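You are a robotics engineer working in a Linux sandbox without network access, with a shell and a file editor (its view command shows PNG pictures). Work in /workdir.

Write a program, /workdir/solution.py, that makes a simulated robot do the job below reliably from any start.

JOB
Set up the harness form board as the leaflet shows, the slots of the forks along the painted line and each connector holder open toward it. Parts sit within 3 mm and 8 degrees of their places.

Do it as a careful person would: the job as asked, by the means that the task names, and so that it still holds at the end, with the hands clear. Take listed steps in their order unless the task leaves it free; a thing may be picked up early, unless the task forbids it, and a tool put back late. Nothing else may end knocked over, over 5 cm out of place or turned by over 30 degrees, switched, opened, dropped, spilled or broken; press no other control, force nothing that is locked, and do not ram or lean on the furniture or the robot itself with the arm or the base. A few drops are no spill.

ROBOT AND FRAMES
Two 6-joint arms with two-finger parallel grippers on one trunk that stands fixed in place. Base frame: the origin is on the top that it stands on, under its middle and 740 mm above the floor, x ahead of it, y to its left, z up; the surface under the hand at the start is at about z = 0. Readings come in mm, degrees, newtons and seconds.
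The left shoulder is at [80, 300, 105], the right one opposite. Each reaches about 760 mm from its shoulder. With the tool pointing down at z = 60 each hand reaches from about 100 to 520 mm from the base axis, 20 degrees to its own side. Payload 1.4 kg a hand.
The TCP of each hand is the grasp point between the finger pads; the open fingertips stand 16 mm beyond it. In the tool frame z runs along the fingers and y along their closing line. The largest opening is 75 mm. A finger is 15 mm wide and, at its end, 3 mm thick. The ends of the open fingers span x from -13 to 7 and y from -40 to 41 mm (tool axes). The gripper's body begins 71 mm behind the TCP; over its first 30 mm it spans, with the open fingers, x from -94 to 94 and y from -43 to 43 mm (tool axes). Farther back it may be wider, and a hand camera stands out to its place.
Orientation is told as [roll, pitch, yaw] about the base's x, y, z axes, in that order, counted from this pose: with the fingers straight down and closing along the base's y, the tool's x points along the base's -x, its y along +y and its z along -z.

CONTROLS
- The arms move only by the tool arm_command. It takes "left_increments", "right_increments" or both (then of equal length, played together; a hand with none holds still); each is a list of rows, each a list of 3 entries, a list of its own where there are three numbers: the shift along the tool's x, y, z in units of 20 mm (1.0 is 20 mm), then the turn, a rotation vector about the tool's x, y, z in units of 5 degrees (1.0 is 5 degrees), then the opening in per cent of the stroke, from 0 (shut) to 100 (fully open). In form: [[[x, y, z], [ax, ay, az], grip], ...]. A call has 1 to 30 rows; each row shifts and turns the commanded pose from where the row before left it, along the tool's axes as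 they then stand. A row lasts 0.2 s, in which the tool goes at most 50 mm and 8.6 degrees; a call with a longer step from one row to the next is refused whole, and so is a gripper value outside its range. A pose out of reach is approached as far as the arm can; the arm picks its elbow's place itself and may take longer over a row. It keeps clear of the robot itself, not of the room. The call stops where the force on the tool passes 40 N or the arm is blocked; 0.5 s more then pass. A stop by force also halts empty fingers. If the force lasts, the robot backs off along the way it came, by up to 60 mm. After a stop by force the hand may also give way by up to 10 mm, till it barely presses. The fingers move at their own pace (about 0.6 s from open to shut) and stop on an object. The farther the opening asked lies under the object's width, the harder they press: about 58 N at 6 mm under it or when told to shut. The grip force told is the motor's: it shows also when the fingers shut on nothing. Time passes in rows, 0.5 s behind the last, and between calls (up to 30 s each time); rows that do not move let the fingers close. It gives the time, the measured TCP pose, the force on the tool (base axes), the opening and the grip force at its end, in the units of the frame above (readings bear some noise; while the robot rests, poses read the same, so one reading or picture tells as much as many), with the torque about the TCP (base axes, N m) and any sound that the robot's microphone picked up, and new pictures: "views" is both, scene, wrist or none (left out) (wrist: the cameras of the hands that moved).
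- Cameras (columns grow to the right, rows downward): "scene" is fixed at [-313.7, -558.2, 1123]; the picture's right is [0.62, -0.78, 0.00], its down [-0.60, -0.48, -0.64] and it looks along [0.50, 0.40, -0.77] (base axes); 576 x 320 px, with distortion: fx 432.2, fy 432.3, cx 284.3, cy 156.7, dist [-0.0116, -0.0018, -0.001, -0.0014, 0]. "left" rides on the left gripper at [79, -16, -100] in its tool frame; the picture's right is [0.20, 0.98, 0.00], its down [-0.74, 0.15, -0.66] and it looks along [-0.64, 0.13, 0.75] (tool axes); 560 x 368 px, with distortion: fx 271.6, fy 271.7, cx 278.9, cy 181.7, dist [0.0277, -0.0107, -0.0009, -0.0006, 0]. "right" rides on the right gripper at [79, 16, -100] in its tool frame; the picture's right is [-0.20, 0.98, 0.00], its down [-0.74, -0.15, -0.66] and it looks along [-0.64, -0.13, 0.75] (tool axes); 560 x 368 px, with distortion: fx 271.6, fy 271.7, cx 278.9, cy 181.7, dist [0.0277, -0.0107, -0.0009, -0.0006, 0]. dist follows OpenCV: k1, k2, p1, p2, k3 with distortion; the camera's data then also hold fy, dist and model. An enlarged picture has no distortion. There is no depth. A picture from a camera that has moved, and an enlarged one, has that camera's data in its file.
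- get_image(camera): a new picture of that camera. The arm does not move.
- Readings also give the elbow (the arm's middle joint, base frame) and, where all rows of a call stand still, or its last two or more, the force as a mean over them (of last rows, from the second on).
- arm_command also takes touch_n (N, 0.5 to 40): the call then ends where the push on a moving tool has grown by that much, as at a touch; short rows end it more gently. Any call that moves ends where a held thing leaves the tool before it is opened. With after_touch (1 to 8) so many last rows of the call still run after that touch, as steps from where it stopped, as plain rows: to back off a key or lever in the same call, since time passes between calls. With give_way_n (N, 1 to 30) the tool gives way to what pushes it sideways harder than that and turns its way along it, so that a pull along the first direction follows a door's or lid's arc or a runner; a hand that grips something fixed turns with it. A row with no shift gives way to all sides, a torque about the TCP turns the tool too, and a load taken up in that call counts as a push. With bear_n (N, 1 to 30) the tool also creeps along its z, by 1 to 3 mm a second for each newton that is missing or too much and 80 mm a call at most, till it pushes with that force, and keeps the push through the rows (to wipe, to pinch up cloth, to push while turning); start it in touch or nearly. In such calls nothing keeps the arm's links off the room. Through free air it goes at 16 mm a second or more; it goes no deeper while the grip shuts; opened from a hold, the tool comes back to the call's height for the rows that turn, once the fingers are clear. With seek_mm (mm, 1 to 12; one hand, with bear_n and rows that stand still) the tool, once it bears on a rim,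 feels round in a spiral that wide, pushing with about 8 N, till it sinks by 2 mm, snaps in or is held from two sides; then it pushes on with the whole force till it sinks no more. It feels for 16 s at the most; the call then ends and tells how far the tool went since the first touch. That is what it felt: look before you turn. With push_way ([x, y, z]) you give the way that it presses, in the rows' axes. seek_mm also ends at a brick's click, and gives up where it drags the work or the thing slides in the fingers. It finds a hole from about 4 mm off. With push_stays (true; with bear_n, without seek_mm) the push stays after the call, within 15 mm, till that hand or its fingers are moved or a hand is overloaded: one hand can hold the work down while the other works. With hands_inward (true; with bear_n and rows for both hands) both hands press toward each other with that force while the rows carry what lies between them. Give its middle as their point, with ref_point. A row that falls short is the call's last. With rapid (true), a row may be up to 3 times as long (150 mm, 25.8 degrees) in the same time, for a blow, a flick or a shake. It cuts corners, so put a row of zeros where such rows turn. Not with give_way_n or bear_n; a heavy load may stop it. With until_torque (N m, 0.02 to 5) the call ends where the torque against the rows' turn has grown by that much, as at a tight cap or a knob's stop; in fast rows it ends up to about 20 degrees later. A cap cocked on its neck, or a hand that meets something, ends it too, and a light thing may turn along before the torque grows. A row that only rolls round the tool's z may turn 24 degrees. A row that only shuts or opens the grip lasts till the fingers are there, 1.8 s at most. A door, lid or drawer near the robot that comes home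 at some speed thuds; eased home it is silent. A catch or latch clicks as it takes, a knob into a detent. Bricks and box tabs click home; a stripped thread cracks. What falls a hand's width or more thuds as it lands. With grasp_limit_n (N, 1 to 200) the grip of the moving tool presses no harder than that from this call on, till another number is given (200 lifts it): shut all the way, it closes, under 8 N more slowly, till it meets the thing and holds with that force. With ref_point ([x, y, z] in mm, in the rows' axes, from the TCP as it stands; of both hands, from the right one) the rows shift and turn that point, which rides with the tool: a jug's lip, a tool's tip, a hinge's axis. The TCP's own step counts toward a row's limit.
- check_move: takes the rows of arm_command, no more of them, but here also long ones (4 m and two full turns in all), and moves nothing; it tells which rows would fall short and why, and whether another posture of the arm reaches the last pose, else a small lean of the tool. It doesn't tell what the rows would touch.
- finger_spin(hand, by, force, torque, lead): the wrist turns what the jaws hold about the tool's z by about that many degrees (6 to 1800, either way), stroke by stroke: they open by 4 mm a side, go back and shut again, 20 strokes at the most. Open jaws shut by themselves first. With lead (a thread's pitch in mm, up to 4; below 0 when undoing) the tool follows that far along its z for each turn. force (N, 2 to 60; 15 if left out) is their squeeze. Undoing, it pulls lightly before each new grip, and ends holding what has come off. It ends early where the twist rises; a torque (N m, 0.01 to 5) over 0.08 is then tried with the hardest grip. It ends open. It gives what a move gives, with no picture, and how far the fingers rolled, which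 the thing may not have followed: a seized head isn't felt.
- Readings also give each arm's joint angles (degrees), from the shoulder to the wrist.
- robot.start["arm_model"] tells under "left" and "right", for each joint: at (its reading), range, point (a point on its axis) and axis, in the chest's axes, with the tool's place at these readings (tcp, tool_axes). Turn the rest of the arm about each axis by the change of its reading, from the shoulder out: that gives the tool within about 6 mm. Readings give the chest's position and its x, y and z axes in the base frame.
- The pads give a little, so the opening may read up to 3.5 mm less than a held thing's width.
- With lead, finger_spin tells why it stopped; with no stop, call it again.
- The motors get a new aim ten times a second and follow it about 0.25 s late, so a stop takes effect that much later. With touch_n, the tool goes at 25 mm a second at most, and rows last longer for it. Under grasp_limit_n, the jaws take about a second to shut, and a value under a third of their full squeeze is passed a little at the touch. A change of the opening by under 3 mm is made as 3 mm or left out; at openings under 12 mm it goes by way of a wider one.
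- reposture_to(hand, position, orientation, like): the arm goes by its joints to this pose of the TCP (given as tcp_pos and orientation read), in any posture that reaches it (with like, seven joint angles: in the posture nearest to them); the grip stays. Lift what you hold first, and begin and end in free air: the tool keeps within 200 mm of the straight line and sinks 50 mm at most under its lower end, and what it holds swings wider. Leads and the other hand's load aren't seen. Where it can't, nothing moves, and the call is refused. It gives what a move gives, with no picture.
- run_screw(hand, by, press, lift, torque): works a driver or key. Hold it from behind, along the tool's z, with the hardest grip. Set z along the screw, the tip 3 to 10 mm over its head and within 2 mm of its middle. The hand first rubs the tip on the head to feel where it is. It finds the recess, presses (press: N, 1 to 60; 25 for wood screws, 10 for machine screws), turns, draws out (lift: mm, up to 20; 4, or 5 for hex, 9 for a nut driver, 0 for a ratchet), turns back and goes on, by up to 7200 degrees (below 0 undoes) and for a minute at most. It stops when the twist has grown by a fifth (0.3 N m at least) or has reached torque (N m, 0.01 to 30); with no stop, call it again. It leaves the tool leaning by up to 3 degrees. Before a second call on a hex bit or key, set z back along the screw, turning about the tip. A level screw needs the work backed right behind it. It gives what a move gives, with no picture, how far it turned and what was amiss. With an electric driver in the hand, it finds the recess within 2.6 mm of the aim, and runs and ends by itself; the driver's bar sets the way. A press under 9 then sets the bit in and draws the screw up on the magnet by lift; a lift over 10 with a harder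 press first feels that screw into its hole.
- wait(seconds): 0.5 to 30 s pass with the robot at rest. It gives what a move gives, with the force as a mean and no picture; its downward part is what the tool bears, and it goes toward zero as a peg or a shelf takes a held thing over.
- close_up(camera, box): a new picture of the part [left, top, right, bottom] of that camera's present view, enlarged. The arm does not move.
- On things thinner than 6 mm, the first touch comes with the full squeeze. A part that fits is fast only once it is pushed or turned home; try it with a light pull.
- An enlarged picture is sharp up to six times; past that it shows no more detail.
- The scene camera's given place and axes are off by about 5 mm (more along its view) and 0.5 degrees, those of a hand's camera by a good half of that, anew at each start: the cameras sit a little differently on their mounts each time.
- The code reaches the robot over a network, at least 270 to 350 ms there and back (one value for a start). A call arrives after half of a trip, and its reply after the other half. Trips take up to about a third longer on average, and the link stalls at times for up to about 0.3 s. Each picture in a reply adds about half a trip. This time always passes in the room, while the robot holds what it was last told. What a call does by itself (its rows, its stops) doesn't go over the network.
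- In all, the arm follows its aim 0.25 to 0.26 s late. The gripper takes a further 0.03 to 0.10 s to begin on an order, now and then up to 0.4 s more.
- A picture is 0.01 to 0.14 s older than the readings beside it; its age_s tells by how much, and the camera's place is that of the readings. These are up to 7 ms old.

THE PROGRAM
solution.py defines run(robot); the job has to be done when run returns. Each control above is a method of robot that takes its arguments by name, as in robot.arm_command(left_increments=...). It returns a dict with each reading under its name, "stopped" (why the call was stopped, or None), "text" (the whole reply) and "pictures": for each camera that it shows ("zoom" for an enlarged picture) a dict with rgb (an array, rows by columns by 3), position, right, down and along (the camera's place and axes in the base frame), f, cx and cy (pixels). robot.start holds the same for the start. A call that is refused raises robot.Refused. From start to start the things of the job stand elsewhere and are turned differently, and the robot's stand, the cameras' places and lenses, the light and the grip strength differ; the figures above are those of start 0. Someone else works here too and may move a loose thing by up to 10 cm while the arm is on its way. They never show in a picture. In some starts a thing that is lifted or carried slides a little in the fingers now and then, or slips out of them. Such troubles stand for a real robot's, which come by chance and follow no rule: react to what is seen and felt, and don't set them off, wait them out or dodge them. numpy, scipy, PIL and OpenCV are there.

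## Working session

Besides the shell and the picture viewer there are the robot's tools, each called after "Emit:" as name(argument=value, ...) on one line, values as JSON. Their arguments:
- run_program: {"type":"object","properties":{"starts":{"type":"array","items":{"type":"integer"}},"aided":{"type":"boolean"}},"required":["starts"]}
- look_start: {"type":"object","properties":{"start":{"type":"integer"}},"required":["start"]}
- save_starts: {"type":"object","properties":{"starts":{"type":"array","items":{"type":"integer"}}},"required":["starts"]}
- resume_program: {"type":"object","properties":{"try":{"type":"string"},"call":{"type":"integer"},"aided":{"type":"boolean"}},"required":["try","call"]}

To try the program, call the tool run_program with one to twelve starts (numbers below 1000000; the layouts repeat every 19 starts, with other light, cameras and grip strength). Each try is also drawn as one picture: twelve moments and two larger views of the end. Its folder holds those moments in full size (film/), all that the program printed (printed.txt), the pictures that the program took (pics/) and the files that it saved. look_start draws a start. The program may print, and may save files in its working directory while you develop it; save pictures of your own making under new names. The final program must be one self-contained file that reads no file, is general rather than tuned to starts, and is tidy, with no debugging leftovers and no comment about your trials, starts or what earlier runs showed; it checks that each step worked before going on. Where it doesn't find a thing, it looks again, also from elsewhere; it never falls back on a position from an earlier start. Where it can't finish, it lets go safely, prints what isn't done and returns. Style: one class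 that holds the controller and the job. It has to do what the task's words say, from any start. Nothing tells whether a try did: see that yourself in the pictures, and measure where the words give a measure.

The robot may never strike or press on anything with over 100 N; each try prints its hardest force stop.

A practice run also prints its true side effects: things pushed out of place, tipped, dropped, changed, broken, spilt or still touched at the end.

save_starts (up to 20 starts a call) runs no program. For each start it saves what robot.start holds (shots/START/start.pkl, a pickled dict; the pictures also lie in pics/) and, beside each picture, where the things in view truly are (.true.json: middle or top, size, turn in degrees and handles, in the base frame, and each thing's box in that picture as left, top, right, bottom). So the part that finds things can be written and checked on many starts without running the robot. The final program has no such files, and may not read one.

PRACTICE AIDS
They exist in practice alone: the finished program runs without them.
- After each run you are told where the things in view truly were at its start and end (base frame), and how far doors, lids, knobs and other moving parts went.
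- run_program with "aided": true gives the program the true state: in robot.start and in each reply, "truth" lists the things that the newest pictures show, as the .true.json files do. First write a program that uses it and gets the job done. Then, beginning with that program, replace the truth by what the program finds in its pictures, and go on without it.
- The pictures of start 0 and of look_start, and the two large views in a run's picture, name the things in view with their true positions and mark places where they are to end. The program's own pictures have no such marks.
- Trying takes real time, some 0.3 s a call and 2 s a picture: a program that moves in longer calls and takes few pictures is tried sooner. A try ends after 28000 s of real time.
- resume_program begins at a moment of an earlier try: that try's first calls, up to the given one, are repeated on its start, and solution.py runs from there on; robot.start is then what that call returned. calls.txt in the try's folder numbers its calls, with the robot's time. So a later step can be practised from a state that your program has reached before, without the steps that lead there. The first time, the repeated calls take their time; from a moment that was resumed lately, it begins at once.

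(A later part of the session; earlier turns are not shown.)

```bash
cd /workdir && ls && wc -l src/*.py
```

```text
__pycache__
an1.py
an2.py
an3.py
an4.py
an5.py
build.py
core.py
devwrap.py
dl.py
dv.py
e1.py
e2.py
e3.py
e4.py
e5.py
e6.py
e7.py
ed.py
hs.py
ids.py
lay.py
lib.py
pics
rep.py
runs
seg.py
shots
solution.py
src
start0
t1.py
t2.py
t3.py
t4.py
t5.py
t6.py
t7.py
t8.py
t9.py
tmp
x1.py
x2.py
   41 src/10_head.py
  222 src/20_geom.py
  273 src/30_vision.py
  188 src/40_parts.py
   44 src/45_grips.py
  591 src/50_job.py
  404 src/60_work.py
    2 src/80_run.py
 1765 total
```

```bash
cd /workdir && cat src/10_head.py src/20_geom.py
```

```text
"""Sets up the harness form board: three connector holders, three corner posts, four routing forks.

Lengths are in mm and angles in degrees. The world frame is the board's: its origin lies on the table under the
board's middle, x points away from the robot, y to the left and z up. A part's frame has its origin at the foot of
the peg and z along the peg; a fork's slot runs along x and a holder is open toward +x.
"""
import heapq
from itertools import product
from types import SimpleNamespace as Record

import cv2
import numpy as np
from numpy.linalg import inv, norm
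from scipy.ndimage import gaussian_filter
from scipy.optimize import least_squares, linear_sum_assignment
from scipy.spatial import ConvexHull
from scipy.spatial.transform import Rotation

# The leaflet's steps in their order: the parts' colour, their turn on the board, and their holes as (row, column).
STEPS = {"black": (90, [(2, 4)]), "green": (90, [(0, 4)]), "red": (-90, [(1, 0)]),
         "yellow": (0, [(0, 3), (1, 3), (2, 1)]),
         "blue": (90, [(1, 1), (1, 2), (2, 2), (2, 3)])}
HOLES = list(product(range(3), range(5)))
PAINTED_LINE = [((1, 0), (1, 1)), ((1, 1), (1, 2)), ((1, 2), (1, 3)), ((1, 3), (0, 3)), ((0, 3), (0, 4)),
                ((1, 1), (2, 1)), ((2, 1), (2, 2)), ((2, 2), (2, 3)), ((2, 3), (2, 4))]
KINDS = {"black": "holder", "green": "holder", "red": "holder", "yellow": "post", "blue": "fork"}

BOARD_HALF = (105, 190, 10)
BLOCK_HALF = (95, 48, 11)
BOARD_TOP = 20
TABLE_COLOUR = (1, 0.835, 0.475)
PEG_LENGTH = 15
FINGERTIP = 16
STROKE, NARROW = 75, 13
GAPS = (20, 14, 9)
LIFT = 20
LEG_COST = 25
CLEAR_FIT, FAIR_FIT, CLEAR_LEAD = 0.45, 0.8, 0.25
JOINT_RANGE = np.array([[-148, 173], [-88, 118], [2, 175], [-88, 88], [2, 178], [-118, 118]])
PARKED = np.array([0, -30, 85, 80, 90, 0.0])
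X, Y, Z = np.eye(3)
# ---------------------------------------------------------------------------------------------------- geometry

def pose(place=(0, 0, 0), turn=(0, 0, 0)):
    """Rigid transforms from places and rotation vectors."""
    place, turn = np.broadcast_arrays(np.asarray(place, float), np.asarray(turn, float))
    T = np.zeros(place.shape[:-1] + (4, 4))
    T[..., :3, :3] = Rotation.from_rotvec(np.radians(turn).reshape(-1, 3)).as_matrix().reshape(place.shape + (3,))
    T[..., :3, 3] = place
    T[..., 3, 3] = 1
    return T


def spin(axis, angle):
    return pose(turn=np.multiply.outer(angle, axis))


def twist(T):
    """The shift and the rotation vector of transforms, as six numbers each."""
    turn = Rotation.from_matrix(T[..., :3, :3].reshape(-1, 3, 3)).as_rotvec(degrees=True)
    return np.concatenate([T[..., :3, 3], turn.reshape(T.shape[:-2] + (3,))], -1)


def untwist(x):
    return pose(x[..., :3], x[..., 3:])


def apply(T, points):
    """One point or a list of points, moved by each of the transforms."""
    points = np.asarray(points, float)
    if points.ndim == 1:
        return T[..., :3, :3] @ points + T[..., :3, 3]
    return points @ T[..., :3, :3].swapaxes(-1, -2) + T[..., None, :3, 3]


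def turned_about(point, turn):
    return pose(point, turn) @ pose(-np.asarray(point))


def unit(v):
    return v / (norm(v, axis=-1, keepdims=True) + 1e-12)


def angle_between(a, b):
    return np.degrees(np.arccos(np.clip((a * b).sum(-1), -1, 1)))


def box(T, half):
    return Record(T=T, inverse=inv(T), half=np.array(half, float))


def box_distance(points, b):
    """Signed distance of points from a box."""
    beyond = np.abs(apply(b.inverse, points)) - b.half
    return norm(np.maximum(beyond, 0), axis=-1) + np.minimum(beyond.max(-1), 0)


def ray_range(origin, rays, boxes, margin=0):
    """The multiple of each ray at which it enters the first of the boxes."""
    nearest = np.full(rays.shape[:-1], np.inf)
    for b in boxes:
        along = rays @ b.T[:3, :3] + 1e-9
        middle, width = -apply(b.inverse, origin) / along, (b.half + margin) / np.abs(along)
        enter, leave = (middle - width).max(-1), (middle + width).min(-1)
        nearest = np.where((enter < leave) & (leave > 0), np.minimum(nearest, enter), nearest)
    return nearest


def hole_place(hole):
    return np.array([70.0 * (1 - hole[0]), 78.0 * (2 - hole[1]), BOARD_TOP])


def seat(hole, turn):
    """The pose of a part that is home in a hole."""
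    return pose(hole_place(hole) - PEG_LENGTH * Z, turn * Z)


SEATS = np.array([seat(hole, turn) for hole in HOLES for turn in (0, 90, 180, 270)])
GOALS = {colour: [seat(hole, turn) for hole in holes] for colour, (turn, holes) in STEPS.items()}


# ------------------------------------------------------------------------------------------------------ shapes

def piece(corners, rounding=0.0):
    """A convex solid: the hull of the corners, grown by the rounding."""
    corners = np.array(corners, float)
    planes = np.unique(ConvexHull(corners).equations.round(4), axis=0) - [0, 0, 0, rounding]
    return Record(corners=corners, rounding=rounding, planes=planes)


def cuboid(xs, ys, zs, rounding):
    return piece(list(product(*[(min(s) + rounding, max(s) - rounding) for s in (xs, ys, zs)])), rounding)


def cylinder(radius, zs):
    return piece(np.vstack([apply(spin(Z, np.arange(0, 360, 15)), (radius, 0, z)) for z in zs]))


def part_shape(pieces, half, turns, ups):
    """A part on its peg; turns map it onto itself, ups are the directions that point up when it is at rest."""
    pieces = [piece([*product((-3.5, 3.5), (-3.5, 3.5), [0]), *product((-5, 5), (-5, 5), (2.5, 16))])] + pieces
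    pieces = [piece((p.corners - half[2] * Z) * 0.989 + half[2] * Z, p.rounding) for p in pieces]
    return Record(pieces=pieces, half=half, middle=half[2] * Z, turns=spin(Z, np.array(turns)), ups=np.array(ups),
                  corners=np.vstack([p.corners for p in pieces]),
                  roundings=np.concatenate([[p.rounding] * len(p.corners) for p in pieces]))


SHAPES = {
    "holder": part_shape([cuboid((-16, 16), (-15, 15), (15, 27), 1.1), cuboid((-16, -11.7), (-14, 14), (25, 43), 1.1),
                          *[cuboid((-16, 16), (11.2 * s, 15 * s), (25, 43), 1.1) for s in (-1, 1)]],
                         (16, 15, 21.5), [0], [Z, X, -X, Y, -Y, -Z]),
    "post": part_shape([cylinder(11, (15, 18.3)), cylinder(7, (17, 57)), cylinder(10.4, (56.3, 61))],
                       (11, 11, 30.5), [0, 90, 180, 270], [Z, *apply(spin(Z, np.arange(0, 90, 18)), X), -Z]),
    "fork": part_shape([cuboid((-8, 8), (-13, 13), (15, 31), 2),
                        *[cuboid((-6, 6), (7 * s, 13 * s), (27, 61), 1.8) for s in (-1, 1)]],
                       (8, 13, 30.5), [0, 180], [Z, X, Y, -Z]),
}

# Sections of a finger in the tool frame: z, its span in x, and its span in y counted from the pad.
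FINGER = np.array([(15.7, -6.9, 5.8, 0, 3), (-11.7, -30.1, 5.8, 0.8, 7.7), (-30.8, -48.2, 5.9, 2.3, 15.5),
                   (-47, -94, 7, 1, 25), (-71, -94, 7, 0, 28)])


def gripper_pieces(opening, sections=len(FINGER)):
    """The fingers in the tool frame, from their tips back over so many sections."""
    pieces = []
    for side in (-1, 1):
        rings = [list(product((x0 + 0.5, x1 - 0.5), side * (opening / 2 + np.array([y0 + 0.5, y1 - 0.5])), [z]))
                 for z, x0, x1, y0, y1 in FINGER[:sections]]
        pieces += [piece(a + b, 0.5) for a, b in zip(rings, rings[1:])]
    return pieces


def gripper_balls(camera):
    """Balls that fill the shut gripper: x, y, z, radius, and the way along y in which each moves as it opens."""
    balls = []
    for side, z in product((-1, 1), (14.5, 8, 1, -7, -16, -27, -40, -57)):
        x0, x1, y0, y1 = [np.interp(-z, -FINGER[:, 0], column) for column in FINGER.T[1:]]
        radius = (y1 - y0) / 2
        balls += [(x, side * (y0 + radius), z, radius, side) for x in np.linspace(x0 + radius, x1 - radius, 3)]
    balls += [(x, y, -80, 12, 0) for x, y in product((-4, -44, -83), (-32, 32))]
    balls += [(-44, 0, z, 34, 0) for z in (-110, -150, -185)]
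    balls += [(*camera + (6, 0, -8), 24, 0), (50, camera[1], -120, 18, 0), (15, 0, -115, 20, 0)]
    return np.array([(x, y, z, radius + np.clip(-z / 20 - 1, 0, 4), way) for x, y, z, radius, way in balls])


# -------------------------------------------------------------------------------------------------- kinematics

UPPER_ARM, FOREARM, WRIST, ELBOW_BEND = 264.05, 252.24, 74, 13.76
SHOULDER = np.array([20, 0, 105])
TOOL = np.array([44, 0, 166.3])
# Balls that fill the links: number of the link, centre in its frame, radius.
LINK_BALLS = [(1, (0, 0, 200), 42), (2, (0, 0, 0), 60), (2, (-55, 0, 10), 60), (2, (-42, 0, 75), 50),
              (2, (-28, 0, 135), 48), (2, (-13, 0, 195), 45), (3, (0, 0, 0), 42), (3, (-55, 0, 25), 38),
              (3, (-78, 0, 74), 40)]
# Boxes around the mast and the feet of the arms: middle in the robot's base frame, half size.
TRUNK = [((0, 0, 42), (46, 46, 42)), ((-50, 0, 350), (80, 32, 270)), ((60, 300, 10), (38, 101, 10)),
         ((60, -300, 10), (38, 101, 10)), ((64, 300, 72), (50, 48, 72)), ((64, -300, 72), (50, 48, 72))]


def link_frames(side, q):
    """The frames of the six links and of the tool, seen from the foot of the arm."""
    q = np.moveaxis(np.asarray(q, float), -1, 0)
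    frames = [spin(Z, -side * q[0])]
    for place, axis, angle in ((SHOULDER, Y, q[1]), (UPPER_ARM * Z, Y, q[2] - ELBOW_BEND),
                               (FOREARM * Z, Y, q[3] + ELBOW_BEND), (WRIST * Z, X, side * (90 - q[4])),
                               (0 * Z, Z, -side * q[5])):
        frames.append(frames[-1] @ pose(place, np.multiply.outer(angle, axis)))
    return frames + [frames[-1] @ pose(TOOL)]


def joint_angles(side, T):
    """Joint angles for tool poses seen from the foot of the arm; out of reach the elbow comes out straight."""
    wrist = apply(T, -TOOL)
    heading = np.degrees(np.arctan2(wrist[..., 1], wrist[..., 0]))
    R = spin(Z, -heading) @ T
    pitch = (np.arctan2(R[..., 0, 2], R[..., 2, 2]) + np.pi / 4) % (2 * np.pi) - np.pi / 4
    lean = np.arcsin(np.clip(R[..., 1, 2], -1, 1))
    x, y = [R[..., 0, i] * np.cos(pitch) - R[..., 2, i] * np.sin(pitch) for i in (0, 1)]
    out = norm(wrist[..., :2], axis=-1) - SHOULDER[0] - WRIST * np.sin(pitch)
    up = wrist[..., 2] - SHOULDER[2] - WRIST * np.cos(pitch)
    bend = np.arccos(np.clip((out ** 2 + up ** 2 - UPPER_ARM ** 2 - FOREARM ** 2) / (2 * UPPER_ARM * FOREARM), -1, 1))
    shoulder = np.degrees(np.arctan2(out, up) - np.arctan2(FOREARM * np.sin(bend), UPPER_ARM + FOREARM * np.cos(bend)))
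    elbow = np.degrees(bend) + ELBOW_BEND
    return np.stack([-side * heading, shoulder, elbow, np.degrees(pitch) - shoulder - elbow,
                     90 + side * np.degrees(lean), side * np.degrees(np.arctan2(y, x))], -1)


def joint_margin(q):
    return np.minimum(q - JOINT_RANGE[:, 0], JOINT_RANGE[:, 1] - q).min(-1)


def joint_errors(side, q, errors):
    """How far the joints truly are from their readings: an offset, a change with the angle, and sag."""
    frames = link_frames(side, q)
    weight = apply(frames[6], (-40, 0, -130))
    load = np.zeros(np.shape(q))
    for joint, axis, lever in ((1, 1, 300), (2, 1, 300), (3, 1, 100), (4, 0, 100)):
        moment = np.cross(weight - frames[joint][..., :3, 3], -Z)
        load[..., joint] = (moment * frames[joint][..., :3, axis]).sum(-1) / lever
    return errors[0] + errors[1] * np.sin(np.radians(q - np.array([0, 10, 90, 70, 90, 0]))) + errors[2] * load


# What to expect of an arm's errors, by rows: joint offsets, their change, sag, the foot's pose, the camera's pose.
ERROR_SPREAD = np.array([[3, 3, 3, 4, 3, 3], [0.4] * 6, [0.01, 1, 1, 1, 1, 0.01], [1.5, 1.5, 5, 1, 1.5, 0.01],
                         [0.3, 0.3, 0.3, 0.3, 0.3, 0.3]])


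def foot_pose(side, base, errors):
    """The world pose of an arm's foot; base is the robot's x, y and heading."""
    return pose((*base[:2], 0), base[2] * Z) @ pose((60, 300 * side, 0)) @ untwist(errors[3])


def true_frames(side, q, base, errors):
    """World frames of the links and the tool for joint readings q."""
    foot = foot_pose(side, base, errors)
    return [foot @ frame for frame in link_frames(side, q + joint_errors(side, q, errors))]


def read_tool(reply, hand):
    """The tool's pose in the robot's base frame, as the motors read it."""
    turn = Rotation.from_euler("xyz", reply[hand + "_orientation"], degrees=True).as_rotvec(degrees=True)
    return pose(reply[hand + "_tcp_pos"], turn) @ spin(Y, 180)
```

```bash
cd /workdir && cat src/60_work.py
```

```text
    # ----------------------------------------------------------------------------------------------- planning

    def room_for(self, part, places):
        """How far the places are from other parts and from what stands around."""
        boxes = self.part_boxes(part) + self.surroundings() + self.trunk_boxes()
        return np.min([box_distance(places, b) for b in boxes], 0)

    def free_seats(self, part, seats):
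        """Those of the seats that no other part stands in or lies over."""
        return [T for T, room in zip(seats, self.room_for(part, apply(seats, 25 * Z))) if room > 22]

    @staticmethod
    def is_at(part, goal):
        shift, turn = pose_difference(part.shape, part.T, goal)
        return shift < 0.1 and turn < 0.1

    def is_home(self, part):
        return any(self.is_at(part, goal) for goal in GOALS[part.colour])

    def open_goals(self, colour):
        return [goal for goal in GOALS[colour] if not any(p.colour == colour and self.is_at(p, goal) for p in self.parts)]

    def beds(self, part, T):
        """Poses in which the part lies as at T on a free patch of the board or the table."""
        on_board = [(x, y, BOARD_TOP) for x in (-55, 0, 55) for y in (-120, -40, 40, 120)]
        places = np.array(on_board + list(product(range(-220, 221, 40), range(-440, 441, 40), [0])), float)
        room = self.room_for(part, places + 10 * Z)
        for b in self.supports()[1:]:
            room = np.where(places[:, 2] > 0, room, np.minimum(room, 10 + box_distance(places, b)))
        reach = np.min([abs(norm((places - self.foot(arm)[:3, 3])[:, :2], axis=1) - 330) for arm in self.arms], 0)
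        chosen = []
        for i in np.argsort(0.3 * reach - np.minimum(room, 90) - places[:, 2]):
            if room[i] > 48 and len(chosen) < 8 and all(norm(places[i] - place) > 75 for place in chosen):
                chosen.append(places[i])
        T = pose(-apply(T, part.shape.middle)) @ T
        T = pose(-gap_under(part.shape, T, [self.table]) * Z) @ T
        return [pose(place, turn * Z) @ T for place in chosen for turn in range(0, 360, 30)]

    def plan(self, part, goal, avoid):
        """The next leg of the best way to get a part to its goal: which arm, which grip, and where to put it.

        The part may wait in a free hole or be laid down on the way. Tool poses near those in avoid are left out.
        """
        tools, widths, grip_costs = grips(part)
        if any(arm.held is part for arm in self.arms):
            tools, widths, grip_costs = np.r_[tools, [inv(part.in_hand)]], np.r_[widths, part.width], np.r_[grip_costs, 10]
            costs = np.full((1, 2, len(tools)), np.inf)
            costs[0, [arm.held is part for arm in self.arms], -1] = 0
        else:
            costs = np.array([[self.pose_costs(arm, part, part.T @ tools, widths, avoid) for arm in self.arms]])
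        finals = self.free_seats(part, goal @ part.shape.turns)
        if not finals or np.isinf(costs).all():
            return None
        rest = levelled(part.shape, part.T)[0]
        groups = [finals, self.free_seats(part, SEATS)]
        groups += [self.beds(part, T) for T in ([rest] if abs(rest[2, 2]) < 0.5 else [spin(Y, 90), spin(X, 90)])]
        spots, checked, best = [part.T], {0}, None
        for level, group in enumerate(filter(len, groups)):
            floor = self.floor_costs(group[0], part.shape, tools, widths)
            usable = np.isfinite(floor)
            spots, costs = spots + group, np.r_[costs, np.tile(floor, (len(group), 2, 1))]
            for number, arm in enumerate(self.arms):
                costs[-len(group):, number, usable] += self.reach_costs(arm, np.array(group)[:, None] @ tools[usable], avoid)
            while True:
                total, legs = cheapest_legs(costs + (grip_costs + LEG_COST) / 2, len(finals))
                unchecked = {leg[2] for leg in legs} - checked
                if not unchecked:
                    break
                for spot, (number, arm) in product(unchecked, enumerate(self.arms)):
                    usable = np.isfinite(costs[spot, number])
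                    costs[spot, number, usable] = self.pose_costs(arm, part, spots[spot] @ tools[usable], widths[usable], avoid)
                checked |= unchecked
            if legs:
                number, grip, spot = legs[0]
                best = Record(arm=self.arms[number], grip=tools[grip], width=widths[grip], spot=spots[spot], cost=total,
                              legs=[(self.arms[n].name, tools[g], spots[s]) for n, g, s in legs])
                if total < (level + 2) * (LEG_COST + 15):
                    break
        return best

    def next_move(self, colour, avoid):
        """The part to move next and where to: one of this colour to its place, or else one that is in the way."""
        goals = self.open_goals(colour)
        loose = [p for p in self.parts if not self.is_home(p)]
        own = [p for p in loose if p.colour == colour]
        if not own:
            return None
        legs = [[self.plan(part, goal, avoid) for goal in goals] for part in own]
        costs = np.array([[leg.cost if leg else 1000 for leg in row] for row in legs])
        row, column = min(zip(*linear_sum_assignment(costs)), key=lambda pair: costs[pair])
        if legs[row][column]:
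            return own[row], goals[column]
        places = np.array([self.middle(p) for p in own] + [goal[:3, 3] for goal in goals])

        def distance(T):
            return norm(places - T[:3, 3], axis=1).min()

        for part in sorted(loose, key=lambda p: distance(p.T)):
            for spare in sorted(self.free_seats(part, SEATS), key=distance)[-4:]:
                if distance(part.T) < 110 < distance(spare) and self.plan(part, spare, avoid):
                    return part, spare
        return None

    def reach_costs(self, arm, tools, avoid):
        """Costs for having the tool at these poses and just above them, as far as the joints go."""
        costs = np.full(tools.shape[:-2], np.inf)
        usable = (tools[..., 2, 2] < -0.45) & (abs(tools[..., 2, 1]) < 0.8)
        for who, T in avoid:
            if who is arm:
                usable &= (norm(tools[..., :3, 3] - T[:3, 3], axis=-1) > 25) | (norm(tools[..., :3, :3] - T[:3, :3], axis=(-2, -1)) > 0.3)
        T = inv(self.foot(arm)) @ tools[usable]
        if len(T):
            low, high = [joint_angles(arm.side, pose(lift * Z) @ T) for lift in (0, LIFT)]
            margin = np.minimum(self.margin(low, low - arm.errors[0]), self.margin(high, high - arm.errors[0]))
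            lean = angle_between(T[:, :3, 2], -Z)
            way = norm((low - arm.errors[0] - arm.q) * (1, 1, 1, 1, 1, 0.5), axis=1)
            cost = 15 / np.maximum(margin, 1) + (lean / 15) ** 2 + 15 * abs(T[:, 2, 1]) + 0.05 * np.minimum(way, 80)
            costs[usable] = np.where(margin > 2, cost, np.inf)
        return costs

    @staticmethod
    def room_costs(tight, wide):
        """Costs for the room that is left around the hand with the narrowest and with the widest opening."""
        return np.where(tight > 1, 10 / np.maximum(tight, 1) + 6 / np.maximum(wide, 1), np.inf)

    def floor_costs(self, spot, shape, tools, widths):
        """Costs for the room between these grips and the top that bears the part, with some to spare."""
        balls = self.arms[0].balls
        floor = BOARD_TOP if in_hole(spot) else gap_under(shape, spot, [self.table])
        rooms = [apply(spot @ tools, balls[:, :3] + (widths[:, None, None] + gap) / 2 * balls[:, 4:] * Y)[..., 2] - balls[:, 3]
                 for gap in (GAPS[-1], GAPS[0])]
        return self.room_costs(*np.min(rooms, -1) - floor) + 2

    def pose_costs(self, arm, part, tools, widths, avoid):
        """Costs for holding the part with the tool at these poses: for the joints and for the room around."""
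        costs = self.reach_costs(arm, tools, avoid)
        usable = np.isfinite(costs)
        if usable.any():
            q = self.joints(arm, tools[usable])[0]
            costs[usable] += self.room_costs(*[self.clearance(arm, q, widths[usable] + gap, part)[0] for gap in (GAPS[-1], GAPS[0])])
        return costs

    # ----------------------------------------------------------------------------------------------- handling

    def opening_at(self, arm, part, T, width):
        """The widest of the usual openings for which there is room with the tool at T."""
        openings = width + np.array(GAPS)
        room = self.clearance(arm, np.tile(self.joints(arm, T)[0], (len(GAPS), 1)), openings, part)[0]
        return openings[np.argmax(room >= min(room.max(), 3.5) - 0.3)]

    def place_of(self, arm):
        """The tool's pose, as corrected by the last picture."""
        return inv(arm.drift) @ self.tool(arm)

    def glide(self, arm, T, step=10, **options):
        """Moves the tool straight to T."""
        now = self.place_of(arm)
        move = twist(inv(now) @ T)
        count = int(max(norm(move[:3]) / step, norm(move[3:]) / 3)) + 1
        path = self.joints(arm, arm.drift @ now @ untwist(np.outer(np.arange(1, count + 1) / count, move)))[0]
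        return self.send(arm, self.rows(arm, path), **options)

    def approach(self, arm, T, way, heights, tolerance):
        """Nears T along a way by steps, each of which makes up for what the soft joints left over before."""
        for height in heights:
            if not self.glide(arm, pose(height * way) @ T):
                return False
        for _ in range(4):
            miss = self.place_of(arm)[:3, 3] - T[:3, 3]
            miss -= (miss @ way) * way
            if norm(miss) < tolerance:
                break
            self.glide(arm, pose(heights[-1] * way + 0.3 * miss) @ T)
        return norm(miss) < 3

    def set_fingers(self, arm, opening):
        arm.grip = opening
        self.send(arm, self.rows(arm, [arm.q] * 2))

    def way_out(self, T):
        """The way from a grip that is nearest to straight up and runs along the pads."""
        return unit(Z - T[2, 1] * T[:3, 1])

    def hover(self, arm, T, height):
        """Takes the tool to a place above T from which it can go down to it."""
        out = self.way_out(T)
        above = self.raised(arm, T, height * out)
        return above is not None and self.travel(arm, above, self.joints(arm, np.array([pose(LIFT * out) @ T, T]))[0])

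    def over(self, arm, T):
        """Whether the tool is about above T."""
        now = self.place_of(arm)
        offset = now[:3, 3] - T[:3, 3]
        return norm(np.cross(offset, self.way_out(T))) < 20 and norm(twist(inv(T) @ now)[3:]) < 22

    def pick(self, part, goal, avoid):
        """Looks at the part from just above, grips it and lifts it; gives the leg that this begins, or None."""
        seen = None
        for _ in range(12):
            leg = self.plan(part, goal, avoid)
            if leg is None:
                break
            arm, T = leg.arm, part.T @ leg.grip
            arm.grip = self.opening_at(arm, part, T, leg.width)
            if seen is arm and self.over(arm, T):
                self.take(arm, part, leg, avoid)
                return leg if arm.held else None
            seen = None
            if not self.hover(arm, T, 55):
                avoid.append((arm, T))
            elif self.examine(arm, self.look(arm, part), part):
                self.place_furniture()
                seen = arm
            else:
                avoid.append((arm, T))
                self.lose(part)
                break
        return None

    def take(self, arm, part, leg, avoid):
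        """Goes down from above the part, shuts the fingers and rises; they hold it if they stop at its width."""
        T, opening = part.T @ leg.grip, arm.grip
        out = self.way_out(T)
        self.rise(arm, T, 42)
        if self.approach(arm, T, out, (LIFT, 8), 1.5) and self.approach(arm, T, out, (3, 0), 3):
            self.set_fingers(arm, 0)
            if abs(arm.opening + 1 - leg.width) < 4:
                arm.held, part.in_hand, part.width = part, inv(leg.grip), leg.width
                self.glide(arm, pose((LIFT + 2) * Z) @ T, 6)
                return
        avoid.append((arm, T))
        self.set_fingers(arm, opening)
        self.withdraw(arm, T)

    def rise(self, arm, T, height):
        """Moves the tool from near T to a height above it, if the wrist allows that."""
        above = self.raised(arm, arm.drift @ T, height * self.way_out(T))
        if above is not None:
            self.follow(arm, [above], 15)

    def withdraw(self, arm, T):
        self.glide(arm, pose(LIFT * self.way_out(T)) @ T, 6)
        self.rise(arm, T, 55)

    def look_in_hand(self, arm, learn=True):
        """Measures how the held part sits in the fingers; tells whether it could be made out."""
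        part = arm.held
        view = self.look(arm, part, learn)
        near = self.close_up(arm, view, self.middle(part), part)
        tool = self.place_of(arm)
        fit = held_pose(near, part, tool)
        if fit.doubt < FAIR_FIT:
            part.in_hand, part.T, part.lead = inv(tool) @ fit.T, fit.T, fit.lead
        return fit.doubt < FAIR_FIT

    def bring(self, arm, goal, spot, avoid):
        """Carries the held part to just above the spot, or above the next best one; gives that spot, or None."""
        part, seen = arm.held, False
        for _ in range(12):
            if np.isinf(self.pose_costs(arm, part, spot[None] @ inv(part.in_hand), np.array([part.width]), avoid)[0]) \
                    or self.room_for(part, apply(spot, [25 * Z]))[0] < 20:
                leg = self.plan(part, goal, avoid)
                if leg is None:
                    break
                spot = leg.spot
            T = spot @ inv(part.in_hand)
            if seen and self.over(arm, T):
                return spot
            seen = self.hover(arm, T, LIFT + 10)
            if seen:
                self.look_in_hand(arm)
            else:
                avoid.append((arm, T))
        return None

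    def press(self, arm, force, turn=0, rows=4, **options):
        """Presses the held part straight down while turning it about its peg; gives the height of the peg's foot."""
        down, foot = -self.place_of(arm)[2, :3], arm.held.in_hand[:3, 3]
        self.send(arm, [[[0, 0, 0], (turn / rows / 5 * down).tolist(), 0]] * rows,
                  bear_n=force, push_way=down.tolist(), ref_point=foot.tolist(), **options)
        return apply(self.place_of(arm), foot)[2]

    def insert(self, arm, spot, attempt):
        """Presses the held part's peg into the hole under it, feeling for it if need be; tells whether it went in."""
        part, entered = arm.held, BOARD_TOP - 9
        if not self.approach(arm, spot @ inv(part.in_hand), Z, (LIFT + 2, PEG_LENGTH + 2.5), 0.7):
            return False
        height = self.press(arm, 7, rows=7)
        for turn in (8, -16, 24, -32, 16):
            if height > entered:
                height = self.press(arm, 6, turn)
        if height > entered and attempt:
            height = self.press(arm, 12, seek_mm=4)
        if spot[2, 3] + 2 < height < entered:
            self.press(arm, 20)
        self.look_in_hand(arm, learn=False)
        return in_hole(part.T)

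    def put(self, arm, goal, spot, avoid):
        """Puts the held part in its hole, or where it can be gripped better, and checks how it stands."""
        part = arm.held
        for attempt in range(4):
            spot = self.bring(arm, goal, spot, avoid)
            if spot is None:
                break
            T = spot @ inv(part.in_hand)
            if self.insert(arm, spot, attempt) if in_hole(spot) else self.lower(arm, T):
                self.release(arm, spot)
                break
            self.glide(arm, pose((LIFT + 2) * Z) @ T, 6)
            if KINDS[part.colour] == "post":
                part.in_hand = part.in_hand @ spin(Z, 36)
        if arm.held:
            self.lay_down(arm)
        self.confirm(arm, part)

    def lower(self, arm, T):
        """Lowers the held part till it rests on what is under it; tells whether that is at T."""
        self.approach(arm, T, Z, (LIFT, 5), 3)
        self.press(arm, 3, rows=6)
        return self.place_of(arm)[2, 3] < T[2, 3] + 5

    def lay_down(self, arm):
        """Gets rid of the held part on a free patch nearby, whichever way it hangs in the fingers."""
        part = arm.held
        beds = self.beds(part, spin(Y, 180) @ part.in_hand) + self.beds(part, self.tool(arm) @ part.in_hand)
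        costs = self.reach_costs(arm, np.reshape(beds, (-1, 4, 4)) @ inv(part.in_hand), [])
        for i in np.argsort(costs)[:min(12, np.isfinite(costs).sum())]:
            T = beds[i] @ inv(part.in_hand)
            if self.hover(arm, T, LIFT + 10):
                self.lower(arm, T)
                break
        self.release(arm, self.place_of(arm) @ part.in_hand)

    def release(self, arm, spot):
        part, arm.held, T = arm.held, None, self.place_of(arm)
        part.T = spot
        self.set_fingers(arm, self.opening_at(arm, part, T, part.width))
        self.withdraw(arm, T)

    def confirm(self, arm, part):
        """Looks at a part till its pose is beyond doubt, from other sides if need be."""
        looks, found = [], False
        for attempt in range(4):
            if attempt:
                arm = self.look_at(self.middle(part), looks)
            if arm and self.examine(arm, self.look(arm, part), part):
                found = True
                if part.lead >= CLEAR_LEAD or KINDS[part.colour] != "holder":
                    break
        if not found:
            self.lose(part)

    # ------------------------------------------------------------------------------------------------ the steps

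    def set_parts(self, colour):
        """Carries out one step of the leaflet, starting afresh from what is seen after each mishap."""
        avoid = []
        for _ in range(6 + 5 * len(GOALS[colour])):
            try:
                for arm in self.arms:
                    if arm.held:
                        self.lay_down(arm)
                self.survey()
                move = self.open_goals(colour) and self.next_move(colour, avoid)
                if not move:
                    return
                part, goal = move
                leg = self.pick(part, goal, avoid)
                if leg:
                    self.put(leg.arm, goal, leg.spot, avoid)
            except (RuntimeError, self.robot.Refused) as mishap:
                print("Starting the step afresh:", mishap)

    def inspect(self):
        """Looks once more at every part that has been set."""
        waiting = [p for p in self.parts if self.is_home(p)]
        while waiting:
            first = waiting.pop(0)
            arm = self.look_at(self.middle(first), [])
            if arm:
                view = self.look(arm)
                waiting = [p for p in waiting if not (p.seen is view and self.examine(arm, view, p))]
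                if not self.examine(arm, view, first):
                    self.confirm(None, first)

    def run(self):
        try:
            self.learn_arms()
            for _ in range(3):
                for colour in STEPS:
                    self.set_parts(colour)
                self.inspect()
                if not any(self.open_goals(colour) for colour in STEPS):
                    break
        except (RuntimeError, self.robot.Refused) as mishap:
            print("Stopped:", mishap)
        for arm in self.arms:
            if arm.held:
                self.lay_down(arm)
            self.travel(arm, PARKED)
        for colour in STEPS:
            if self.open_goals(colour):
                print(f"Not done: {len(self.open_goals(colour))} {colour} {KINDS[colour]}(s) not set")
```

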